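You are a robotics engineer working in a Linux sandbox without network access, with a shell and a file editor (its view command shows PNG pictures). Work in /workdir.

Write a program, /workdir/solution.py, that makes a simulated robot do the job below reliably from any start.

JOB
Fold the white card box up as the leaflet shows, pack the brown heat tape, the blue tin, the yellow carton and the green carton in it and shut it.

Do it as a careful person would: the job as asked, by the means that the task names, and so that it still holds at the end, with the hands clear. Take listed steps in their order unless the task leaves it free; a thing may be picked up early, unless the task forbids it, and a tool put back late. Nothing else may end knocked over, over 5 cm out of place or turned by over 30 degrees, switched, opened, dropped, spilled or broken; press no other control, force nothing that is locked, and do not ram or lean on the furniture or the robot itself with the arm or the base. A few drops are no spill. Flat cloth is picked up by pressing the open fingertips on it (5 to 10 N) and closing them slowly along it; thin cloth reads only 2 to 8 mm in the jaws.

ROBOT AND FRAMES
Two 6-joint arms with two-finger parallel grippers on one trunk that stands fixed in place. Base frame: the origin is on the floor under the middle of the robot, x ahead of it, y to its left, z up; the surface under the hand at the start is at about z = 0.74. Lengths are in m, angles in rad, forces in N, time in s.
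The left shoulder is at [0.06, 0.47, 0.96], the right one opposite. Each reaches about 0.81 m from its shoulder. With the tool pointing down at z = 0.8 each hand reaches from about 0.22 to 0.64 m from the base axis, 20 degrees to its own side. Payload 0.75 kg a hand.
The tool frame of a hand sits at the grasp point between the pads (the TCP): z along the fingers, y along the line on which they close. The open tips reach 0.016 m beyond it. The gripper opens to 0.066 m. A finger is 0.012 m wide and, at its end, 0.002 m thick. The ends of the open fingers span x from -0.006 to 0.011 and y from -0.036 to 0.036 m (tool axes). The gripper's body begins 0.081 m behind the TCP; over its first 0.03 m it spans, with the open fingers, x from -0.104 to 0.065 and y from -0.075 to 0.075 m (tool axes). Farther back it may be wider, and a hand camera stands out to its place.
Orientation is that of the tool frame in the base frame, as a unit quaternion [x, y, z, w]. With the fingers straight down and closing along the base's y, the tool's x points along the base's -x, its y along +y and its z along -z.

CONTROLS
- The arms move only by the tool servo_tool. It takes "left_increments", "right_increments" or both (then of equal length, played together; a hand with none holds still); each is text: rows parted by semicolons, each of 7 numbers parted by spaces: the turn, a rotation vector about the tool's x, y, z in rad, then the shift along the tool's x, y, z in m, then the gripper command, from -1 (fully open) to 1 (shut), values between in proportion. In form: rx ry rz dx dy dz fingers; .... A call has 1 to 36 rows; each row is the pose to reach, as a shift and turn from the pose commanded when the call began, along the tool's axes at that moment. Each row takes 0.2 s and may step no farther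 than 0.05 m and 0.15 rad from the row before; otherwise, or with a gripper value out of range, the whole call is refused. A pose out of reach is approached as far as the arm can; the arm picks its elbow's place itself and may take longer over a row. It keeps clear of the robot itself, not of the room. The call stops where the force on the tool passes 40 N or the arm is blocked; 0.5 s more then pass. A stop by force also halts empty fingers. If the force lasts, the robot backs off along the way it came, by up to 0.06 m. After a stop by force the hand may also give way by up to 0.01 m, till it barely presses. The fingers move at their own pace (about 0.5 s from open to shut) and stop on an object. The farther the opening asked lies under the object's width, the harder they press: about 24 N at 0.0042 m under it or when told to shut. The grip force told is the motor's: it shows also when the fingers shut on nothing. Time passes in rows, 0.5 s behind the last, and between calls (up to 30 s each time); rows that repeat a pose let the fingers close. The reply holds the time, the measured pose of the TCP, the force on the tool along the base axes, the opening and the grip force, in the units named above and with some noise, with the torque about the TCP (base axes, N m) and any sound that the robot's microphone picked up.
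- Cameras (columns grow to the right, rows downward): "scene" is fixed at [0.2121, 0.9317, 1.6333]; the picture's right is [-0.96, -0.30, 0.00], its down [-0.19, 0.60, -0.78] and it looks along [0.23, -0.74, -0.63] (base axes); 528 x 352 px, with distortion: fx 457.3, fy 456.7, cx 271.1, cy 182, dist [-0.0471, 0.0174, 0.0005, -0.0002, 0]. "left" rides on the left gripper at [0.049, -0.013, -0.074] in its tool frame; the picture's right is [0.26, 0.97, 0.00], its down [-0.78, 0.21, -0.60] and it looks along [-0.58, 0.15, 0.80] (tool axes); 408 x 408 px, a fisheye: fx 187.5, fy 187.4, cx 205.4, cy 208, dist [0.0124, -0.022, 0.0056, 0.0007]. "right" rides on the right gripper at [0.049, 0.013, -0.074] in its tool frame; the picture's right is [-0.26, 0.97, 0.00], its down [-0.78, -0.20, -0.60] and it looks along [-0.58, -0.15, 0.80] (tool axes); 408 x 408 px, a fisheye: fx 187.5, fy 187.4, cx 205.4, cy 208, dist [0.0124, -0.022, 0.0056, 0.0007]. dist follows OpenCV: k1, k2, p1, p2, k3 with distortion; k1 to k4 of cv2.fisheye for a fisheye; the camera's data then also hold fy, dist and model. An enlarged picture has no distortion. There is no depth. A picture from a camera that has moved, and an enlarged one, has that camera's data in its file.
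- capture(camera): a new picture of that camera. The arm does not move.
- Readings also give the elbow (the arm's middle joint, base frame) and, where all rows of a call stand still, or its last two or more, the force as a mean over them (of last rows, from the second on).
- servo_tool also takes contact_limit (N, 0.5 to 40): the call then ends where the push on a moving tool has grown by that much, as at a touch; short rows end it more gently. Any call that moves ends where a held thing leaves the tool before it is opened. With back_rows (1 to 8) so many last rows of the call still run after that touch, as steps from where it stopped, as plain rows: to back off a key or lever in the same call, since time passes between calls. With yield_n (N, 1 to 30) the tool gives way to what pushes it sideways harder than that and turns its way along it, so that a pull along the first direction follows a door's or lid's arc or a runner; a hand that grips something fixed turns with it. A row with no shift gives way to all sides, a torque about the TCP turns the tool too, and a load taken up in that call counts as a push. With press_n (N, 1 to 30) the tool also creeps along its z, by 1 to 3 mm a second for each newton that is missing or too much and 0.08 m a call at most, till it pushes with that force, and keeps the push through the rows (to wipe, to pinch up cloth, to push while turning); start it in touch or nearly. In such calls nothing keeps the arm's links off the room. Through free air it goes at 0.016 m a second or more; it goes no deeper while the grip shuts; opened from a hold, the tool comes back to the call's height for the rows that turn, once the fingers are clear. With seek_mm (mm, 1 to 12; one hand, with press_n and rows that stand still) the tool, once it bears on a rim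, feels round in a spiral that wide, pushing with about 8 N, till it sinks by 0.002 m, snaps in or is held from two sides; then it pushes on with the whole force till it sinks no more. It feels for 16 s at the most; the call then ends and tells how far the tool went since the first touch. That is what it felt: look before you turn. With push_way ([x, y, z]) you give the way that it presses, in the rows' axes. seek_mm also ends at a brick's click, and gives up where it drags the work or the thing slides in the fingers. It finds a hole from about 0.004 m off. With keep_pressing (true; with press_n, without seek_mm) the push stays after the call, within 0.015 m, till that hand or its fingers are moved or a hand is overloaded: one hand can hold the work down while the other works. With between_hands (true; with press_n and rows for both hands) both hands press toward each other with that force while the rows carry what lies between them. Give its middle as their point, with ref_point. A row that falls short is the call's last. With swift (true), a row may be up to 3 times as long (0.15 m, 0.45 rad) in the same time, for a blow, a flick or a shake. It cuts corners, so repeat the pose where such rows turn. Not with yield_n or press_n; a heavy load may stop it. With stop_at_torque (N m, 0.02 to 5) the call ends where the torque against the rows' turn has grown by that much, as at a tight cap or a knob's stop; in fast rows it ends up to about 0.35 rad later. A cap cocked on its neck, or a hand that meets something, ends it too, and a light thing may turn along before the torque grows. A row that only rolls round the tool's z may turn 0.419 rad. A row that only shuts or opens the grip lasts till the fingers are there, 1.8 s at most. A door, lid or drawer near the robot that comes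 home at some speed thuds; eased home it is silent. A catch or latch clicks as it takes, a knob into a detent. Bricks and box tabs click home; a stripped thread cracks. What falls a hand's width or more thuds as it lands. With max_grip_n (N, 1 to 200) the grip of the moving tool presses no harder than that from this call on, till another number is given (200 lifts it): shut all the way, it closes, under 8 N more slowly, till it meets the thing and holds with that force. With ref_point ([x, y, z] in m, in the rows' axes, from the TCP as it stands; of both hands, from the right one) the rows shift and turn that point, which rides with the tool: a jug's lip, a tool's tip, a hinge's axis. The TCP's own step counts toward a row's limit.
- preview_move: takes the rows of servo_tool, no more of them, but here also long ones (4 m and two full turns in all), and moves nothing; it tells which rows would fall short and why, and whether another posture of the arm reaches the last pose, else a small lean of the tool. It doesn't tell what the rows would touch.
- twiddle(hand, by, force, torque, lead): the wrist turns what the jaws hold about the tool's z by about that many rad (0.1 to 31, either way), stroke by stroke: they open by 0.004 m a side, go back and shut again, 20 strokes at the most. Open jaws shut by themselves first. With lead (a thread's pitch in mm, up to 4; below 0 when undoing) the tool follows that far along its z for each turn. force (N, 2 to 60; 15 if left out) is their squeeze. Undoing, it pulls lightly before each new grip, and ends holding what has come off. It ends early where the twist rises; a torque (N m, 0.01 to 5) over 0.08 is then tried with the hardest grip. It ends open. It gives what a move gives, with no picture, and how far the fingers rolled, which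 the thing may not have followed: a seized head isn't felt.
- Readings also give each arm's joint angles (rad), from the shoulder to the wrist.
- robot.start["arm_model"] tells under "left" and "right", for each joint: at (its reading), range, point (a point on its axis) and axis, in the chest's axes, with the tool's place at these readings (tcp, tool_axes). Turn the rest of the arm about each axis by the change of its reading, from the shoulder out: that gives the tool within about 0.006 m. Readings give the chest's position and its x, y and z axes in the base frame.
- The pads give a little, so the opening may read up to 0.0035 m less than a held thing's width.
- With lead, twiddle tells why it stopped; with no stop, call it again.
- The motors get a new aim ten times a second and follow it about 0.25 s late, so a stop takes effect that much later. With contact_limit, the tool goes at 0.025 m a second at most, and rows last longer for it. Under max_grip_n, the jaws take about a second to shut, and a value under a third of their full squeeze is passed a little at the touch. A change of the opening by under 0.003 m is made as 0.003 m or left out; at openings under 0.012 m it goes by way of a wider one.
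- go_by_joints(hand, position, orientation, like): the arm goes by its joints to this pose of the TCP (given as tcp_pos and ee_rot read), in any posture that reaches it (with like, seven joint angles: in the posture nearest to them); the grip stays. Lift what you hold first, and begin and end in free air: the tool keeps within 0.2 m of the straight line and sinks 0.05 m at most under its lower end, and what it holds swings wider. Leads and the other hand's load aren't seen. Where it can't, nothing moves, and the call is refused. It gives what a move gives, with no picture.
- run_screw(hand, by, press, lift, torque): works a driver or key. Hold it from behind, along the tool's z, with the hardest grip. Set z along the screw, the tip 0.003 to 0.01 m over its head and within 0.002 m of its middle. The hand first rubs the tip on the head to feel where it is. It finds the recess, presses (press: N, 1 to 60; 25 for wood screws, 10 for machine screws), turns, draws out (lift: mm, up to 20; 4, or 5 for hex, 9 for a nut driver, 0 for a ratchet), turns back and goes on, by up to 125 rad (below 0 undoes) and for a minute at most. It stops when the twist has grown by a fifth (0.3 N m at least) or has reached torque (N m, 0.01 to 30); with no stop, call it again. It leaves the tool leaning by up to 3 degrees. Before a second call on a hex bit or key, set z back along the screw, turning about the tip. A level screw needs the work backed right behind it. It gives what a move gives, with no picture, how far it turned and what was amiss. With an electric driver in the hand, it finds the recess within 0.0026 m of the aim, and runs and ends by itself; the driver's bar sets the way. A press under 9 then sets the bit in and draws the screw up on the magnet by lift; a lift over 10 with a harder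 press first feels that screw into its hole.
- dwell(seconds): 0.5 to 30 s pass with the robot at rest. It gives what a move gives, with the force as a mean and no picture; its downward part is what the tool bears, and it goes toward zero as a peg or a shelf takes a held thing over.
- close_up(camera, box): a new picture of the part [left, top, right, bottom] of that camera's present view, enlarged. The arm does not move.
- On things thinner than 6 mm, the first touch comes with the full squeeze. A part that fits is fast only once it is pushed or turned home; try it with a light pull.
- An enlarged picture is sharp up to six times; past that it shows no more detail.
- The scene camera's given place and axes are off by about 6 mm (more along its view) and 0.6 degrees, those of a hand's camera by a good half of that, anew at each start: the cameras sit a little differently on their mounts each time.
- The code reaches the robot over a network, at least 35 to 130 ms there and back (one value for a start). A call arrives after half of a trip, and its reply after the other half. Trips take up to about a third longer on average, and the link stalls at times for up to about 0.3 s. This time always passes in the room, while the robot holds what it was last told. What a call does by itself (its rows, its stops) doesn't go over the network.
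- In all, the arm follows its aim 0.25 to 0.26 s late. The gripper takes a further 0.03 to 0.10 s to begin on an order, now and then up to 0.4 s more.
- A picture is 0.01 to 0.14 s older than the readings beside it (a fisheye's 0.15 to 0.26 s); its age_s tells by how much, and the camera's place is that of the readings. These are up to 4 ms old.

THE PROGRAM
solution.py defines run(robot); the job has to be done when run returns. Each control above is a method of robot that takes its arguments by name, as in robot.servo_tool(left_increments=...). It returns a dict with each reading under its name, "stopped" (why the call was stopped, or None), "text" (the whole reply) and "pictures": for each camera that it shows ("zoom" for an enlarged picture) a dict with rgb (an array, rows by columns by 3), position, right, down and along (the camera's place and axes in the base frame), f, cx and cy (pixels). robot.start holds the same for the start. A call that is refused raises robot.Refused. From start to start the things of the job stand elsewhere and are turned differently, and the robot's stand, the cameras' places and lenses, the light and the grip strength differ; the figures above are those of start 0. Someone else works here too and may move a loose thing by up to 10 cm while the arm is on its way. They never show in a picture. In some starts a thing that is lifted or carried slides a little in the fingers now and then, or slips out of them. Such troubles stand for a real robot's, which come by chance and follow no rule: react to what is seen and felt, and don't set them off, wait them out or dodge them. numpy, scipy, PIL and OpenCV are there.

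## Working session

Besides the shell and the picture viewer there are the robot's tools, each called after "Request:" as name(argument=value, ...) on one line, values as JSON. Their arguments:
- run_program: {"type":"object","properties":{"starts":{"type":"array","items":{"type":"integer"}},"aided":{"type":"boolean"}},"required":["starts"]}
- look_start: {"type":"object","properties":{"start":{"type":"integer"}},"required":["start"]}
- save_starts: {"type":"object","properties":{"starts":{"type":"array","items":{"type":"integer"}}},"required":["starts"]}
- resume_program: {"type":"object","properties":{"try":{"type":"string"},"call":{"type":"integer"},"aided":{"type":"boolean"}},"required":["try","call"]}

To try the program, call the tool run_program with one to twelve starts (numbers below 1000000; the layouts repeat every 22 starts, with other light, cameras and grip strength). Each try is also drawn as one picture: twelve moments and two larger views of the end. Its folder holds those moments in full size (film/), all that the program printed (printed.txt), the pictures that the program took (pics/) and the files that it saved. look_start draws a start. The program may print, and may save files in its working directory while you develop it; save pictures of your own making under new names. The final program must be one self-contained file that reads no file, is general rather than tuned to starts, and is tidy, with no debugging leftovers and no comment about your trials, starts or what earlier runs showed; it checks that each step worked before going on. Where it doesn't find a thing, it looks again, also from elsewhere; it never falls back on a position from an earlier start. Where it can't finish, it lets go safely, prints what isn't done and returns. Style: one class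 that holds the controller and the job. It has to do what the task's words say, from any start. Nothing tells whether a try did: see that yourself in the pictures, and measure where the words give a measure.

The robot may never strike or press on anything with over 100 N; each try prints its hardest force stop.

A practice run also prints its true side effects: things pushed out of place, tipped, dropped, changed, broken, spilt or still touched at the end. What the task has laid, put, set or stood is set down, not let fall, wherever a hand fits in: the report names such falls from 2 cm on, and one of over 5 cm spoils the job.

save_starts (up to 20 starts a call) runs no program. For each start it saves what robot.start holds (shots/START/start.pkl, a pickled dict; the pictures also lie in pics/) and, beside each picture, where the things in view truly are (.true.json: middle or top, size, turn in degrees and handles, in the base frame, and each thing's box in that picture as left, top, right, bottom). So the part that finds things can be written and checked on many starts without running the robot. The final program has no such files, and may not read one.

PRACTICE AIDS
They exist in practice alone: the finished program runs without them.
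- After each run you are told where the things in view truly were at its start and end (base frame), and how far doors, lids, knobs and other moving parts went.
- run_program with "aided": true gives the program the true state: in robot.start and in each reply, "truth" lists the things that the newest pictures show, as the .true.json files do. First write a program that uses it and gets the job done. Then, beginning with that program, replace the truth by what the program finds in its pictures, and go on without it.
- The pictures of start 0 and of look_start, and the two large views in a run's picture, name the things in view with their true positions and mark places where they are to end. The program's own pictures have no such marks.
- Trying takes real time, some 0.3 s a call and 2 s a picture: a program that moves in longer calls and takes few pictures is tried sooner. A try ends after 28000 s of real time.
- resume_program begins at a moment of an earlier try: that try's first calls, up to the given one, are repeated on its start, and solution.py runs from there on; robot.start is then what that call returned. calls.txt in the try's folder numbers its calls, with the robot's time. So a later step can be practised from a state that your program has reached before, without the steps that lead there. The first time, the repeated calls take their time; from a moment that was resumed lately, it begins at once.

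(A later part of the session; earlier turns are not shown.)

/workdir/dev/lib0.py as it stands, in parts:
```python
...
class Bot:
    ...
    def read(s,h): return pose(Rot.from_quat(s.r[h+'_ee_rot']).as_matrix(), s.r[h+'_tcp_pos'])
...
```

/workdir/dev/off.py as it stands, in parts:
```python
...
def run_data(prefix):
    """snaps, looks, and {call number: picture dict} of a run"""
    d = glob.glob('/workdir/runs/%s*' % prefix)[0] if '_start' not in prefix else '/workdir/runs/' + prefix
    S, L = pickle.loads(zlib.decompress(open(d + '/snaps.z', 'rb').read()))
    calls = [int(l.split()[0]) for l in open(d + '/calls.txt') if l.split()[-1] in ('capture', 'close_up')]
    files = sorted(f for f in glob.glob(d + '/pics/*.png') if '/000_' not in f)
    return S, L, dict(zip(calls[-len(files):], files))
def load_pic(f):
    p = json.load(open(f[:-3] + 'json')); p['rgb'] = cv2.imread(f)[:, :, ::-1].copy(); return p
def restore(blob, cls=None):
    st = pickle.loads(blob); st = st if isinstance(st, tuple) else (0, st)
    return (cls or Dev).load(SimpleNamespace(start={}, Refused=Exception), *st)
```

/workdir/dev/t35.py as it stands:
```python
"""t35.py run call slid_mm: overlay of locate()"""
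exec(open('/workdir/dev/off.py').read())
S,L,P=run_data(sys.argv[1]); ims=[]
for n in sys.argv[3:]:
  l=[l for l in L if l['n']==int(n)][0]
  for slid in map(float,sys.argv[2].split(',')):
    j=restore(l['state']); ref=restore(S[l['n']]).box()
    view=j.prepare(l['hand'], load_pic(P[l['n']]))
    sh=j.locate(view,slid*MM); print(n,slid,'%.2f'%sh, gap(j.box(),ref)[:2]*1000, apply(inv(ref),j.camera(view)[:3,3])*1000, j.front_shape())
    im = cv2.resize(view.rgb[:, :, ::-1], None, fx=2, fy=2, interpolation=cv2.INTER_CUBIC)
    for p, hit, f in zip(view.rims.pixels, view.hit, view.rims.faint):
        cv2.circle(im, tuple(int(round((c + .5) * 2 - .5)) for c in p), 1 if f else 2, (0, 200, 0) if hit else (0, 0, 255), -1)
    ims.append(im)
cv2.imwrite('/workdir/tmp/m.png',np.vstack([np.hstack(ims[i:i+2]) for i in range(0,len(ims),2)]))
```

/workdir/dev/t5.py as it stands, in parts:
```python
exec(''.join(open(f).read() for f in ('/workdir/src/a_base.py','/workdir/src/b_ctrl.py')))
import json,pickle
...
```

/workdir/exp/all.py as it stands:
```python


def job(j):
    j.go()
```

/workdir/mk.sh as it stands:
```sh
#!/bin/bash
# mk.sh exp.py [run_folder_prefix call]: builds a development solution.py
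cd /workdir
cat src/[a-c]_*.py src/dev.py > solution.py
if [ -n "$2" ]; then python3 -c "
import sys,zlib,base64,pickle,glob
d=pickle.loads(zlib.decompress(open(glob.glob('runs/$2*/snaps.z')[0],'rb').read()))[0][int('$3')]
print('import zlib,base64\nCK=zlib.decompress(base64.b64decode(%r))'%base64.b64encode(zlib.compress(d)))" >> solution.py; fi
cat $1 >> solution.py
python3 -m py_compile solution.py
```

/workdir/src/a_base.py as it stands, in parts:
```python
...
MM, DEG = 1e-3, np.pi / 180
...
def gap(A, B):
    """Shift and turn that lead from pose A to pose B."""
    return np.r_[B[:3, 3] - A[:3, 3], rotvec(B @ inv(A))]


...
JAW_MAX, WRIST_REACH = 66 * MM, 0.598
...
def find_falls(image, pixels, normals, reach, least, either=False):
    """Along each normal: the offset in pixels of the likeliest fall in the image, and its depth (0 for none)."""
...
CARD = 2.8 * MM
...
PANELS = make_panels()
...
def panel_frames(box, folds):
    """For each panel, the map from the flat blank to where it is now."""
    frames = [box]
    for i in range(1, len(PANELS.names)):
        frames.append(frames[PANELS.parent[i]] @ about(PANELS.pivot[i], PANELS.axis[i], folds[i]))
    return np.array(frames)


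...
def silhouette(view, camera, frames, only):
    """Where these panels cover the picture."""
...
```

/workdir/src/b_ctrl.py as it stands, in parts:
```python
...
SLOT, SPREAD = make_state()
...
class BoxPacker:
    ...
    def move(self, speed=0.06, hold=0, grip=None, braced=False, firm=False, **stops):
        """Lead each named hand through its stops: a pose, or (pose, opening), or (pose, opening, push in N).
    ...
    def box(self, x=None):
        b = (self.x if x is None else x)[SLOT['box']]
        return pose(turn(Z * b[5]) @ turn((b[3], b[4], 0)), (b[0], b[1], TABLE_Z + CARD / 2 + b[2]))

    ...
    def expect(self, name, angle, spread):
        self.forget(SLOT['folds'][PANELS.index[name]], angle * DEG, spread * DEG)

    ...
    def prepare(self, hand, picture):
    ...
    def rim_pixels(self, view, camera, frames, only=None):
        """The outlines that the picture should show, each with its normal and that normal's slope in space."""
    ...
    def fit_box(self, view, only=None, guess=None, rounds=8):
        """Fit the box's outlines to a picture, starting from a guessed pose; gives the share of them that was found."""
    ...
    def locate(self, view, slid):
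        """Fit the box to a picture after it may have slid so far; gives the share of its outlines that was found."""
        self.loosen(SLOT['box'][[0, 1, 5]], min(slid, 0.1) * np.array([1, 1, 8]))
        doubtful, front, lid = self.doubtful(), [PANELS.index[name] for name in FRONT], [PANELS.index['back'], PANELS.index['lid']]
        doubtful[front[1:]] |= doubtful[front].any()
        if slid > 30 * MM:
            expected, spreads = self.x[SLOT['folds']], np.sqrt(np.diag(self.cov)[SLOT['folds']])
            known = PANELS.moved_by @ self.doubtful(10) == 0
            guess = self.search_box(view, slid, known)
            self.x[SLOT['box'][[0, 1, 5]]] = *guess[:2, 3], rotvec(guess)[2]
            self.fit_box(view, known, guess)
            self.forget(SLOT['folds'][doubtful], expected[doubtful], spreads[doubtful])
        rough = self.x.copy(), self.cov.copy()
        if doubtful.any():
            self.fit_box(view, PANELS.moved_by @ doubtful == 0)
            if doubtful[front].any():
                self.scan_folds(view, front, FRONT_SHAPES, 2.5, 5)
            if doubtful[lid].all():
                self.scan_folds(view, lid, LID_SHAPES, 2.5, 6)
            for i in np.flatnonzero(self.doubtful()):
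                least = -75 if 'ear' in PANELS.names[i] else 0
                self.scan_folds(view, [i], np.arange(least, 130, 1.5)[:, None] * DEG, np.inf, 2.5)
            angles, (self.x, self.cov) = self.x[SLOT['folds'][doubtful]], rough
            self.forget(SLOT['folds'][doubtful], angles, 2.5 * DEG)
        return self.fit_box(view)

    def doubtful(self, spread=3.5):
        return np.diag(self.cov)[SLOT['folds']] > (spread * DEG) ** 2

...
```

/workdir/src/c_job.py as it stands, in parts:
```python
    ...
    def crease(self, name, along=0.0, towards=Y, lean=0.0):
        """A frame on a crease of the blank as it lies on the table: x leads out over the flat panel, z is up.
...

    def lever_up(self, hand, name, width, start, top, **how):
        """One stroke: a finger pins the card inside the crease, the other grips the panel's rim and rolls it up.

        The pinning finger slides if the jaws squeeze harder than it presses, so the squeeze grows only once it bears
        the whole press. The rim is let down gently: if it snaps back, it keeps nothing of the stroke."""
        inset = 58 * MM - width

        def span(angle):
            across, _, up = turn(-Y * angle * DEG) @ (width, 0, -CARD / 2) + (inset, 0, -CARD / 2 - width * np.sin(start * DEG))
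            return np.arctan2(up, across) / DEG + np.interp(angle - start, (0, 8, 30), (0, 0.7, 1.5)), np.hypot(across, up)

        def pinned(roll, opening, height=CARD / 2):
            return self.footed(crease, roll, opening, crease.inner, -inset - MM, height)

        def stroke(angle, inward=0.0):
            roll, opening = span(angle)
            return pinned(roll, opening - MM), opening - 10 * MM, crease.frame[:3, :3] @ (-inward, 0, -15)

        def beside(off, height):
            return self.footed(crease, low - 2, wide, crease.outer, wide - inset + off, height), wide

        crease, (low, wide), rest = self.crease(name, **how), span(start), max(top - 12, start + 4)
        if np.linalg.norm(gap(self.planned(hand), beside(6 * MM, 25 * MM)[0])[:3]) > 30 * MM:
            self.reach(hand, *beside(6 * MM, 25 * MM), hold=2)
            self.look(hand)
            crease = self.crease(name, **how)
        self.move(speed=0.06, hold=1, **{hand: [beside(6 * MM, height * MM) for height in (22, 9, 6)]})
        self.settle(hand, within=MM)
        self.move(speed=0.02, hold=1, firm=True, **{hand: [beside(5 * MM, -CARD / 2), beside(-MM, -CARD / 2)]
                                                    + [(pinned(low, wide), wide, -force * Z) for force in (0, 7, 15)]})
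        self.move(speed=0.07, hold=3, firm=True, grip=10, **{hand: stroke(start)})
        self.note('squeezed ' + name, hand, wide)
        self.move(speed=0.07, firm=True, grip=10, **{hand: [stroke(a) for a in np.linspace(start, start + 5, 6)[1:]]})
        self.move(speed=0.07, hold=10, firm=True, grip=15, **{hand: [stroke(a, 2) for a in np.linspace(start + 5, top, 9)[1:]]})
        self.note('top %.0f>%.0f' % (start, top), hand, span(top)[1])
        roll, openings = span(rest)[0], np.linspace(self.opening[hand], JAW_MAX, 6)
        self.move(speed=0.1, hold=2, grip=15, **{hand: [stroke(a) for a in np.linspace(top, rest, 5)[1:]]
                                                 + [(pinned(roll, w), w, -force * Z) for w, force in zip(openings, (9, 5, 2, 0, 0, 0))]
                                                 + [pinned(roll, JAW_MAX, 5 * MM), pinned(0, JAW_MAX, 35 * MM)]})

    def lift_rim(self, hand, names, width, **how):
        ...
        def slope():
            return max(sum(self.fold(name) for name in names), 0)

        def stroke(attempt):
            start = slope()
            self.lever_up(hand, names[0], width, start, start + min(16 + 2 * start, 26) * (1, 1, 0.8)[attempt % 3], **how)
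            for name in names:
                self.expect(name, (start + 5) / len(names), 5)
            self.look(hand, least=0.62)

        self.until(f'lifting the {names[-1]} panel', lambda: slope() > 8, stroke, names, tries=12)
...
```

```bash
cd /workdir && python3 dev/t35.py 074_start23 3,45 251 && cp tmp/m.png tmp/m1.png && python3 dev/t35.py 074_start40 3,45 293 && python3 -c "
import cv2,numpy as np
cv2.imwrite('tmp/m.png',cv2.resize(np.vstack([cv2.imread('tmp/m1.png'),cv2.imread('tmp/m.png')]),None,fx=.8,fy=.8,interpolation=cv2.INTER_AREA))"; grep -B6 -A2 "^#251" runs/074_start23/log.txt | cut -c1-200
```

```text
251 3.0 0.45 [-0.2 -1.1] [-46.4  57.2 169.6] [72.3 30.2 24.7]
251 45.0 0.42 [-0.6 -6.8] [-46.4  57.3 169.7] [75.6 31.7 25.9]
293 3.0 0.42 [-0.2 -0.5] [-44.5  61.1 169.5] [71.5 29.6 24.0]
293 45.0 0.36 [-0.3 -6.7] [-44.5  61.2 169.6] [75.2 31.0 25.3]
  #243 deep | front 91 | inner 54 (T+9 -0)
   #245 pried l w 9.5/14N miss [ 4.7 -1.8  8.6] F [ 6 -6  1]
  #246 pried | top 70 | inner 108 | side+ 88 | side- 88 (T+9 -1)
  #247 heard: click, click
   #247 back l w 8.8/31N miss [ 5.0 -0.8  8.7] F [-8 11 10]
  #248 back | top 80 | inner 101 (T+9 -1)
#251 roll_front l 379 50 -3.6 fit 0.83/107 (T+7 +1 +1) | front 89
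   #257 seat l w 65.6/0N miss [-0.7 -0.9 -2.5] F [ 2 -4 25]
  #258 seat | top 90 | inner 89 | side- 89 (T+8 +2)
```

View /workdir/tmp/m.png

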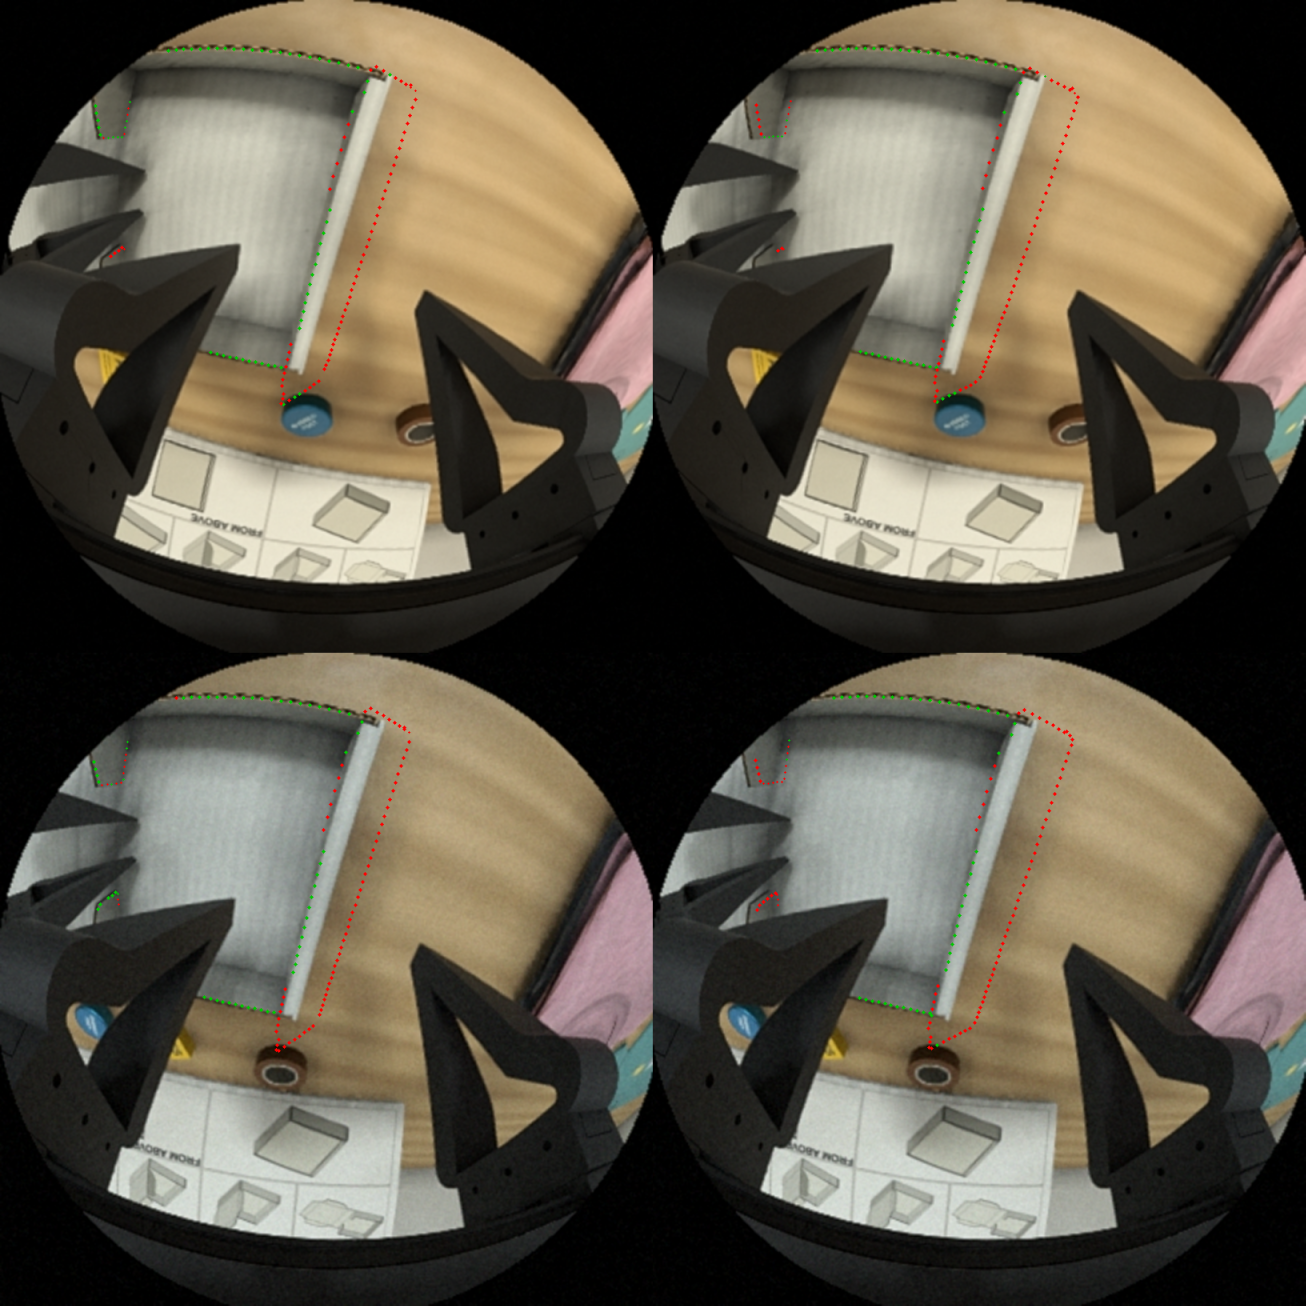

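```bash
cd /workdir && cat > dev/t37.py <<'EOF'
exec(open('/workdir/dev/off.py').read())
S,L,P=run_data(sys.argv[1]); l=[l for l in L if l['n']==int(sys.argv[2])][0]
j=restore(l['state']); ref=restore(S[l['n']]).box()
view=j.prepare(l['hand'], load_pic(P[l['n']]))
orig=j.scan_folds
def scan(view,creases,shapes,within,reach):
    print('box off',gap(j.box(),ref)[:2]*1000)
    camera, folds = j.camera(view), j.x[SLOT['folds']].copy(); moved = PANELS.moved_by[:, creases[0]] > 0
    white = np.clip(1.5 - np.abs(view.tint - j.white[view.hand]).max(2) / 0.12, -1, 1)
    white *= view.free * (1 - silhouette(view, camera, j.frames(), ~moved))
    orig(view,creases,shapes,within,reach); print([PANELS.names[c] for c in creases], j.x[SLOT['folds'][creases]]/DEG)
    for folds[creases] in (shapes[0], j.x[SLOT['folds'][creases]]):
        frames = panel_frames(j.box(), folds); rims = j.rim_pixels(view, camera, frames, moved)
        offsets, depth = find_falls(view.card, rims.pixels, rims.normals, reach, 0.06, rims.faint)
        sc=rims.weight*(np.minimum(depth / 0.2, 1) * np.exp(-(offsets / (0.6 * reach)) ** 2) - 0.3)
        print(folds[creases]/DEG,'area %.1f'%(0.01 * (white * silhouette(view, camera, frames, moved)).sum()),[(PANELS.names[p],(rims.panel==p).sum(),'%.1f'%sc[rims.panel==p].sum()) for p in set(rims.panel)])
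        if folds[creases][0]>1.5: print(offsets[rims.panel==2])
j.scan_folds=scan
print(j.locate(view,3*MM))
EOF
python3 dev/t37.py 074_start23 251
```

```text
box off [-0.5 -6.7]
['front', 'top', 'inner'] [75.0 31.4 25.6]
[ 90.0  79.0 101.0] area -8.3 [('front', np.int64(3), '-0.2'), ('top', np.int64(80), '-22.8'), ('inner', np.int64(49), '-2.7')]
[-0.5  1.1 -5.8 -5.8 -5.8 -5.8 -5.8 -5.8 -5.8 -5.8 -5.8 -5.8 -5.8 -5.8 -5.8 -5.8 -5.8 -5.8 -5.8 -5.8 -5.8 -5.8 -5.8 -5.8 -5.8 -5.8 -5.8 -5.8 -5.8 -5.8 -5.8 -5.8 -5.8 -5.8 -5.8 -5.8 -5.8 -5.8 -5.8
 -5.8 -5.8 -5.8 -5.8 -5.8 -5.8 -5.8 -5.8 -5.8 -5.2 -5.8 -5.8 -5.8 -5.8 -5.8 -5.8 -5.8 -5.8 -5.8 -5.8 -5.8 -5.8 -5.8 -5.8 -5.8 -5.8 -5.8 -5.8 -5.8 -5.8 -5.8 -5.8 -5.8 -5.8 -5.8 -5.8 -5.8 -5.8 -5.8
 -5.8 -5.8]
[75.0 31.4 25.6] area -27.6 [('front', np.int64(1), '-0.3'), ('top', np.int64(41), '-12.1'), ('inner', np.int64(49), '10.4')]
0.4466686500841299
```

```bash
cd /workdir && python3 - <<'EOF'
p='src/b_ctrl.py'; s=open(p).read()
s=s.replace("""            self.fit_box(view, PANELS.moved_by @ doubtful == 0)
""","""            may_be_hidden = doubtful[front[0]] & np.isin(PANELS.names, ('base', 'front ear+', 'front ear-'))
            self.fit_box(view, (PANELS.moved_by @ doubtful == 0) & ~may_be_hidden)
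""")
open(p,'w').write(s)
p='src/c_job.py'; s=open(p).read()
s=s.replace("""    def lever_up(self, hand, name, width, start, top, **how):""","""    def lever_up(self, hand, name, width, start, top, rest, **how):""")
s=s.replace("""        crease, (low, wide), rest = self.crease(name, **how), span(start), max(top - 12, start + 4)""","""        crease, (low, wide) = self.crease(name, **how), span(start)""")
s=s.replace("""        roll, openings = span(rest)[0], np.linspace(self.opening[hand], JAW_MAX, 6)
        self.move(speed=0.1, hold=2, grip=15, **{hand: [stroke(a) for a in np.linspace(top, rest, 5)[1:]]
                                                 + [(pinned(roll, w), w, -force * Z) for w, force in zip(openings, (9, 5, 2, 0, 0, 0))]
                                                 + [pinned(roll, JAW_MAX, 5 * MM), pinned(0, JAW_MAX, 35 * MM)]})
""","""        roll, openings = span(rest)[0], np.linspace(self.opening[hand], JAW_MAX, 7)
        eased = [(pinned(roll, w, CARD / 2 + up * MM), w, -force * Z)
                 for w, up, force in zip(openings, (0, 0, 0.5, 1.5, 3, 4.5, 6), (9, 4, 0, 0, 0, 0, 0))]
        self.move(speed=0.1, hold=2, grip=15, **{hand: [stroke(a) for a in np.linspace(top, rest, 5)[1:]] + eased + [pinned(0, JAW_MAX, 35 * MM)]})
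""")
s=s.replace("""            start = slope()
            self.lever_up(hand, names[0], width, start, start + min(16 + 2 * start, 26) * (1, 1, 0.8)[attempt % 3], **how)
            for name in names:
                self.expect(name, (start + 5) / len(names), 5)
""","""            start = slope()
            top = start + (44 if len(names) > 1 else min(16 + 2 * start, 26)) * (1, 1, 0.8)[attempt % 3]
            self.lever_up(hand, names[0], width, start, top, max(top - 12 * len(names), start + 4), **how)
            for name in names:
                self.expect(name, start / len(names) + 5, 5)
""")
open(p,'w').write(s)
EOF
time python3 dev/t30.py 074 roll_front raise_front | cut -c1-200; grep "CHECKPOINT folding the ears" runs/080_start29/log.txt; ./mk.sh exp/e42.py 080_start29 209; cat exp/e42.py
```

```text
074_start23 good 2 lowest [(0.81, 'raise_front'), (0.92, 'roll_front')]
074_start24 good 2 lowest [(0.75, 'raise_front'), (0.88, 'roll_front')]
074_start25 good 2 lowest [(0.86, 'raise_front'), (0.88, 'roll_front')]
074_start26 good 2 lowest [(0.78, 'raise_front'), (0.88, 'roll_front')]
074_start28 good 2 lowest [(0.86, 'raise_front'), (0.88, 'roll_front')]
074_start30 good 2 lowest [(0.8, 'raise_front'), (0.87, 'roll_front')]
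074_start31 good 2 lowest [(0.8, 'raise_front'), (0.86, 'roll_front')]
074_start40 good 2 lowest [(0.78, 'raise_front'), (0.87, 'roll_front')]
CHECKPOINT folding the ears call 209 t 417.4


def job(j):
    j.free_x = .6
    j.go()
real	0m20.865s
user	0m36.920s
sys	0m0.227s
```

Request:
resume_program(try="080_start29", call=209, aided=true)

```text
start 29: the program ran to its end; ended at 1095 s after 333 calls; force stops 0; side effects: none; picture: runs/081_start29/film.png
truly, at the start (base frame, m): white card box middle [0.401, 0.051, 0.741], turned 175.0 degrees; brown heat tape middle [0.572, 0.182, 0.748], turned -19.0 degrees; white card box inside top [0.401, 0.05, 0.743], turned 175.0 degrees; blue tin middle [0.584, 0.081, 0.748], turned -91.0 degrees; yellow carton middle [0.565, -0.011, 0.748], turned -175.0 degrees; green carton middle [0.591, -0.101, 0.748], turned 74.0 degrees; white card box right lid wing middle [0.295, -0.119, 0.741], turned to 0.0 degrees (shut 90.0, open 0.0); white card box lid middle [0.386, -0.124, 0.741], turned to 0.0 degrees (shut 90.0, open 0.0); white card box lid flap middle [0.379, -0.205, 0.741], turned to 0.0 degrees (shut 90.0, open 0.0); white card box right back ear middle [0.293, -0.03, 0.741], turned to 0.0 degrees (shut 90.0, open 0.0); white card box back wall middle [0.393, -0.039, 0.741], turned to -0.0 degrees (shut 90.0, open 0.0); brass thumb nut middle [0.325, -0.313, 0.773], turned -90.0 degrees; white card box left lid wing middle [0.476, -0.135, 0.741], turned to 0.0 degrees (shut 90.0, open 0.0); white card box left back ear middle [0.493, -0.047, 0.741], turned to 0.0 degrees (shut 90.0, open 0.0); white card box right side middle [0.301, 0.06, 0.741], turned to 0.0 degrees (shut 90.0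, open 0.0); white card box inner wall middle [0.413, 0.186, 0.741], turned to 0.0 degrees (shut 90.0, open 0.0)
truly, at the end (base frame, m): white card box inside top [0.384, 0.071, 0.743], turned 175.0 degrees; brass thumb nut middle [0.325, -0.313, 0.773], turned -90.0 degrees; folded pink t-shirt middle [0.451, 0.394, 0.771], turned -89.0 degrees; folded grey t-shirt middle [0.448, 0.397, 0.75], turned -91.0 degrees; foam ring middle [0.367, -0.435, 0.768], turned -90.0 degrees; foam ring middle [0.443, -0.435, 0.768], turned -90.0 degrees; large vacuum sealer middle [0.353, -0.435, 0.758], turned -90.0 degrees; large sealer lid middle [0.456, -0.435, 0.752], turned to 180.0 degrees (shut 0.0, open 180.0); new heater bar middle [0.553, -0.435, 0.746], turned -90.0 degrees; brass thumb nut middle [0.325, -0.557, 0.773], turned -90.0 degrees; new rubber strip middle [0.598, -0.435, 0.747], turned -90.0 degrees; white card box wall top middle [0.39, 0.142, 0.78], turned to 87.2 degrees (shut 90.0, open 0.0); white card box front wall middle [0.39, 0.145, 0.761], turned to 89.2 degrees (shut 90.0, open 0.0); white card box inner wall middle [0.39, 0.138, 0.761], turned to 91.7 degrees (shut 90.0, open 0.0); white card box lid flap middle [0.389, 0.134, 0.765], turned to 89.3 degrees (shut 90.0, open 0.0); white card box back wall middle [0.378, 0.002, 0.761], turned to 89.4 degrees (shut 90.0, open 0.0)
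truly, parts that move: white card box right lid wing turns from 90 (shut) to 0 (open) degrees: 0 at the start, 0 to 172 on the way, 89.9 at the end; white card box lid turns from 90 (shut) to 0 (open) degrees: 0 at the start, -0.2 to 90.6 on the way, 90.6 at the end; white card box lid flap turns from 90 (shut) to 0 (open) degrees: 0 at the start, 0 to 126.1 on the way, 89.3 at the end; white card box right back ear turns from 90 (shut) to 0 (open) degrees: 0 at the start, -27.9 to 162.1 on the way, 89.4 at the end; white card box back wall turns from 90 (shut) to 0 (open) degrees: -0 at the start, -0.3 to 90.7 on the way, 89.4 at the end; white card box left lid wing turns from 90 (shut) to 0 (open) degrees: 0 at the start, 0 to 172 on the way, 94.9 at the end; white card box left back ear turns from 90 (shut) to 0 (open) degrees: 0 at the start, -26.8 to 166.2 on the way, 90.6 at the end; white card box right side turns from 90 (shut) to 0 (open) degrees: 0 at the start, 0 to 146.3 on the way, 88.7 at the end
```

```bash
cd /workdir; grep -v "follow\| at [lr] \|gripped\|down [lr]" runs/081_start29/log.txt | cut -c1-150
```

```text
#211 lever_up l 370 68 -1.0 fit 0.75/111 (T+5 +1 -0) | back ear- ~92
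   #216 squeezed top l w 58.2(58.1)/9N miss [-0.1  1.0 -1.3] F [-1  2 21]
   #218 top 0>44 l w 47.5(54.0)/10N miss [ 0.2  2.3 -3.3] F [-4 11 23]
#220 stroke l 373 59 -1.0 fit 0.76/103 (T+5 +1 -0) | top 10/T4 | inner 8/T15
   #232 swung l w 39.8/1N miss [-0.7 -0.2 -0.1] F [-7 10  4]
  #233 over | front 91 | top 13 | inner 27 (T+5 +2)
#235 raise_front l 372 58 -1.1 fit 0.79/169 (T+6 +2 +0) | front 48 | top 9/T5 | inner 8/T16 | back ear- 92/T89
  #240 down | front 88 | top 78 | inner 38 (T+6 +2)
   #241 low l w 20.2/10N miss [-0.6  2.4  1.0] F [-8 12  4]
  #242 low | top 97 | inner 58 | side+ 90 | side- 90 | front ear+ 90 (T+6 +1)
   #244 deep l w 26.0/2N miss [ 2.8 -0.2  4.8] F [-6  9  8]
  #245 deep | front 90 | inner 56 (T+6 +1)
   #247 pried l w 8.6/26N miss [ 3.7 -1.5  3.9] F [  8 -10  -3]
  #248 pried | top 73 | inner 107 | side+ 88 | side- 88 | front ear- 90 (T+7 +1)
  #249 heard: click, click
   #249 back l w 8.9/26N miss [ 3.3 -0.8  3.9] F [-6  9  4]
  #250 back | top 80 | inner 101 (T+7 +1)
#253 roll_front l 374 58 -1.3 fit 0.88/175 (T+5 +1 +0) | inner 100 | side+ 91/T88 | back ear- 92/T89
   #258 seat l w 65.6/0N miss [-0.4  0.2 -2.3] F [ 1  0 23]
  #259 seat | top 90 | inner 89 (T+5 +1 tilt 1)
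CHECKPOINT folding the front wall call 262 t 519.5
#264 lead_box l 374 57 -1.4 fit 0.82/182 (T+5 +2 +0) | side+ 92/T89 | back ear+ ~93 | back ear- ~92
   #268 led l w 9.0/12N miss [ 0.8 -0.9  0.3] F [ 8 -8 -5]
#270 lead_box l 382 104 0.2 fit 0.83/183 (T+5 +1 -0) | side+ 92/T89
#274 lever_up r 383 104 0.1 fit 0.74/230 (T+4 +1 -0) | side+ ~92 | back ear+ 91 | back ear- 92/T89
   #279 squeezed wing- r w 56.9(58.1)/9N miss [-0.1 -1.7 -0.4] F [-2  0 21]
   #281 top 0>16 r w 55.8(57.5)/14N miss [-0.0 -2.1 -1.2] F [-10  -6  22]
#283 stroke r 386 105 1.0 fit 0.70/238 (T+5 +2 +0) | back ear- 92/T89 | wing- 3
   #286 squeezed wing- r w 57.4(58.1)/10N miss [-1.3 -0.5 -0.5] F [-6 -4 21]
   #288 top 2>22 r w 55.8(56.8)/13N miss [-1.3 -0.8 -1.0] F [-11  -6  21]
#290 stroke r 389 106 1.7 fit 0.71/238 (T+4 +2 +0) | back ear- 92/T89 | wing- 9
   #295 squeezed wing- r w 56.5(58.0)/9N miss [-1.3 -0.3 -0.6] F [-5 -6 21]
   #297 top 8>28 r w 54.2(55.6)/15N miss [-1.4 -0.4 -1.3] F [-12  -5  22]
#299 stroke r 393 108 2.5 fit 0.71/237 (T+4 +1 +1) | back ear- 92/T89 | wing- 13
   #311 swung r w 34.4/0N miss [-0.4 -5.8 -2.8] F [ -4 -10  13]
  #312 over | wing- 172 (T+3 +3)
#314 step r 393 109 2.9 fit 0.80/208 (T+3 +2 +0) | wing- 95
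#322 lead_box l 392 108 3.1 fit 0.85/176 (T+4 +2 -0) | back ear+ ~93 | back ear- ~93
   #326 led l w 8.9/16N miss [1.0 0.6 0.5] F [ 5 -5 -6]
#328 lead_box l 381 105 0.3 fit 0.80/186 (T+5 +2 -0) | top 88 | inner 88/T91
#332 lever_up r 381 106 0.3 fit 0.69/158 (T+5 +1 -0) | top ~90 | inner ~88 | back ear+ 91 | back ear- 93/T89
   #337 squeezed wing+ r w 57.4(58.1)/9N miss [ 1.0 -1.9 -1.3] F [ 5  4 20]
   #339 top 0>17 r w 56.2(57.4)/14N miss [ 0.6 -2.5 -1.7] F [12  7 18]
#341 stroke r 379 104 -0.3 fit 0.71/158 (T+4 +1 +0) | back ear- 93/T89 | wing+ 5
   #344 squeezed wing+ r w 56.8(58.1)/9N miss [ 1.0 -1.7 -1.3] F [ 5  5 19]
   #346 top 3>25 r w 53.8(56.5)/12N miss [ 0.4 -2.5 -1.7] F [11  4 18]
#348 stroke r 375 103 -1.0 fit 0.70/157 (T+4 +1 -0) | back ear- 93/T89 | wing+ 11
   #361 swung r w 34.7/0N miss [-3.5  3.3 -2.4] F [-5  1 11]
  #362 over | inner 91 | wing+ 172 (T+5 +2)
#364 step r 375 104 -1.8 fit 0.75/162 (T+5 +1 -0) | top ~90 | inner 88/T91 | back ear- 92/T89 | wing+ 95
#369 lever_up r 375 104 -1.7 fit 0.90/88 (T+5 +1 -0) | top 88 | inner ~88 | side+ ~91 | back ear- 92/T89
   #373 squeezed flap r w 56.5(58.1)/9N miss [ 0.6 -2.0 -0.5] F [-4 -6 21]
   #375 top 0>16 r w 55.4(57.5)/15N miss [ 0.6 -1.9 -1.2] F [ -7 -13  24]
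#377 stroke r 375 110 -1.8 fit 0.90/85 (T+6 +1 -0) | flap 5 | back ear- 92/T89
   #381 squeezed flap r w 56.8(58.0)/8N miss [ 1.0 -1.4 -0.7] F [-4 -6 21]
   #383 top 7>33 r w 54.1(54.9)/13N miss [ 1.1 -1.8 -0.9] F [ -7 -13  24]
#385 stroke r 376 115 -1.8 fit 0.90/86 (T+6 +1 -0) | flap 15 | back ear- 92/T88
   #398 swung r w 28.1/1N miss [-3.8  0.0 -2.8] F [-2 -6  3]
  #399 over | inner 91 | flap 126 (T+4 +3)
#401 step r 376 116 -1.7 fit 0.85/98 (T+6 +1 -0) | top ~90 | inner 88/T91 | flap 68 | back ear- 92/T88
#408 lead_box l 377 115 -1.7 fit 0.82/180 (T+5 +2 -0) | top 88 | inner 88/T91 | back ear- ~92
   #412 led l w 8.8/16N miss [-0.0  0.2  0.1] F [-8  8  2]
#414 lead_box l 381 60 -4.6 fit 0.81/181 (T+5 +1 -0) | top 90/T87 | inner 88/T92
   #425 lifted r w 2.4/8N miss [-2.0 -0.7  0.3] F [ -7 -17   1]
  #426 lifted | lid 6 | wing- 91 (T+3 +1)
#429 raise_back r 382 60 -4.7 fit 0.84/203 (T+3 +2 -0) | top 90/T87 | inner 88/T92 | back ~32 | lid ~2 | back ear- 91/T88
CHECKPOINT folding the back wall and the lid call 429 t 858.3
  #433 find_items brown 566 180 fill 0.73 (T+6 +2 +0 tilt 0) box [174.2 134.3]
  #433 find_items blue 579 80 fill 0.76 (T+5 +1 +0 tilt 0) box [195.2  35.7]
  #433 find_items yellow 560 -13 fill 0.85 (T+5 +2 +0 +0 tilt 0) box [183.8 -58.1]
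  #433 find_items green 586 -102 fill 0.82 (T+5 +1 +0 -1 tilt 0) box [ 217.0 -145.1]
  plan brown heat tape left heading 90>85 lean 12>12 cost 1
  #435 approach brown 566 181 fill 0.88 (T+6 +1 +0 tilt 0) box [174.1 134.9]
#440 carry l 380 64 -4.4 fit 0.70/161 (T+4 +0 +0) | top 90/T87 | inner 88/T92 | back ear- 91/T88
  #445 leave brown 351 95 fill 0.80 (T+5 +1 +0 tilt 0) box [-31.1  29.3]
  plan blue tin left heading 143>86 lean 18>18 cost 16
  #447 approach blue 579 81 fill 0.80 (T+5 +0 +0 tilt 0) box [197.3  32.4]
#454 carry l 380 64 -4.4 fit 0.63/180 (T+4 +0 +0) | inner 88/T92 | back ear- ~91
  #461 leave blue 413 91 fill 0.62 (T+5 -0 +0 tilt 0) box [30.9 30.0]
  plan yellow carton right heading -118>-118 lean 36>36 cost 24
  #465 approach yellow 559 -12 fill 0.82 (T+6 +1 +0 -1 tilt 0) box [184.0 -61.6]
   #470 shoved r w 16.1/0N miss [-0.2  0.0 -0.5] F [ -7 -13  10]
  #472 leave yellow 538 33 fill 0.85 (T+6 +0 +0 -0 tilt 0) box [159.2 -19.2]
  plan yellow carton left heading 184>86 lean 30>24 cost 35
  #476 approach yellow 538 32 fill 0.86 (T+6 +1 +0 -0 tilt 0) box [159.3 -19.8]
#484 carry l 380 63 -4.3 fit 0.85/93 (T+4 +1 +0) | inner 88/T92 | back ear- 91/T88
  #490 leave yellow 346 33 fill 0.19 (T+5 +2 +0 -1 tilt 0) box [-31.4 -32.4]
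  #492 leave yellow 347 33 fill 0.82 (T+4 +2 +0 -1 tilt 0) box [-30.2 -32.3]
  plan green carton right heading 255>-94 lean 24>24 cost 13
  #496 approach green 586 -101 fill 0.90 (T+5 -0 +0 -1 tilt 0) box [ 217.7 -148.0]
#504 carry r 377 63 -3.9 fit 0.60/148 (T+7 +1 -0) | inner 88/T92 | lid -0 | back ear- 91/T88
  #510 leave green 407 33 fill 0.89 (T+5 +0 +0 -1 tilt 0) box [ 31.9 -27.9]
CHECKPOINT packing call 512 t 1014.8
#514 bring_lid l 379 64 -4.6 fit 0.70/180 (T+4 +0 +1) | inner 88/T92 | back ~30 | lid ~1 | back ear- 91/T88
#523 tuck_flap l 379 68 -4.4 fit 0.78/155 (T+5 -3 -1) | inner ~88 | back 86/T91 | lid 74/T68 | back ear- 91
  #526 behind | inner 92 | lid 72 (T+5 -0)
  #529 bent | lid 69 | flap 117 (T+5 +3)
  #531 low | lid 81 | flap 120 (T+6 +4)
   #533 pressed l w 28.9/0N miss [ 0.1  2.3 -1.2] F [ 1 -1 16]
  #534 pressed | lid 90 | flap 90 (T+5 +6)
#540 shut_lid l 377 72 -4.8 fit 0.70/201 (T+7 +1 -0) | inner 88/T92 | flap 86/T89 | side+ ~90 | wing+ ~92
CHECKPOINT shutting the box call 540 t 1087.7
CHECKPOINT end call 542 t 1095.1
```

View /workdir/runs/081_start29/film.png

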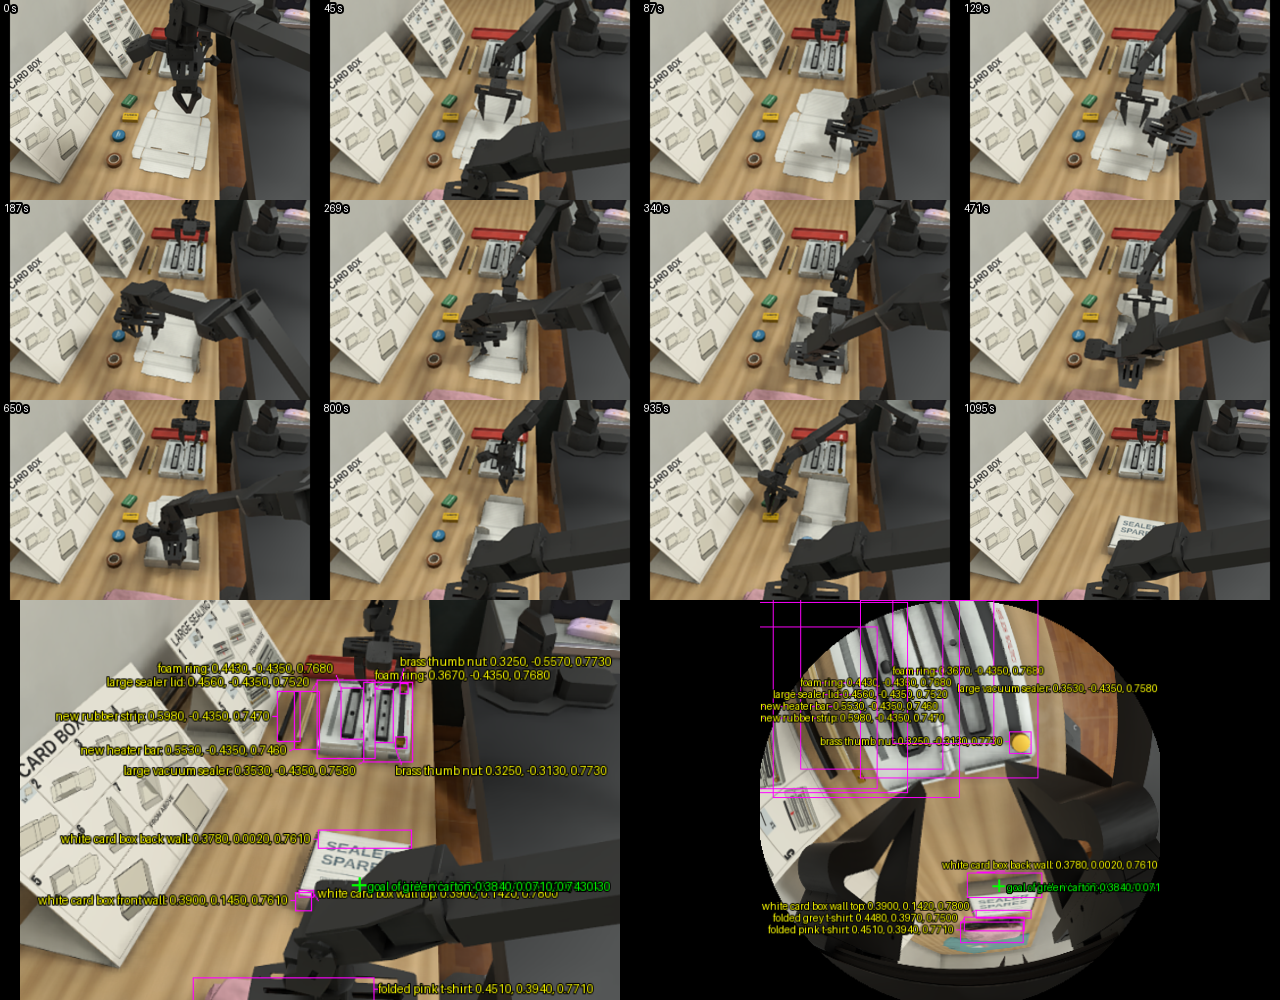

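```bash
cd /workdir
rm -rf tmp/src_ctx13a; cp -r src tmp/src_ctx13a; ./mk.sh exp/all.py; cat dev/sum.py
```

```text
"""sum.py RUN: anomalies per start"""
import sys,re,glob
for d in sorted(glob.glob('/workdir/runs/%s*'%sys.argv[1])):
    try: L=open(d+'/log.txt').read().split('\n')
    except Exception: print(d,'no log'); continue
    out=[]; strokes=[]; name=None
    for l in L:
        n=re.search(r'#(\d+)',l); n=n[1] if n else ''
        m=re.search(r'squeezed (\S+)',l)
        if m: name=m[1]
        if ' stroke ' in l and name:
            r=re.findall(r'\| (?:%s) (?:\S+/T|~)?(-?\d+)'%('top|inner' if name=='top' else re.escape(name)),l); strokes.append('%s%s'%(name.replace('side','s').replace('wing','w')+':',sum(map(int,r))))
        for nm,a,b in re.findall(r'\| ([a-z +-]+?) (-?\d+)/T(-?\d+)',l):
            if abs(int(a)-int(b))>5: out.append('#%s %s %s/T%s'%(n,nm,a,b))
        if 'FAILED' in l: out.append('#%s %s FAILED'%(n,l.split()[1]))
        if 'STOP' in l: out.append('#%s STOP %s %s'%(n,re.search(r"\[(.*?)\]",l)[1].replace("'",''),'40N' if '40 N' in l else l[-50:]))
        if 'short by' in l: out.append('#%s short %s'%(n,l[l.index('(row'):][:90]))
        if 'thud' in l: out.append('#%s thud'%n)
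        if 'drift' in l and float(l.split()[3])>6: out.append(l.strip())
        if 'tilt [' in l or re.search(r'tilt [1-9]\d',l): out.append('#%s tilt'%n)
        if 'CHECKPOINT' in l: out.append('<%s %s>'%(l.split()[-5],l.split()[-3]))
    pr=open(d+'/printed.txt').read().strip().replace('\n',' // ')
    print('==',d.split('/')[-1],'|',' '.join(strokes)); print('   ','; '.join(out)); 
    if pr: print('    PR:',re.sub(r'\(the readings.*?measured one','',pr)[:500])
```

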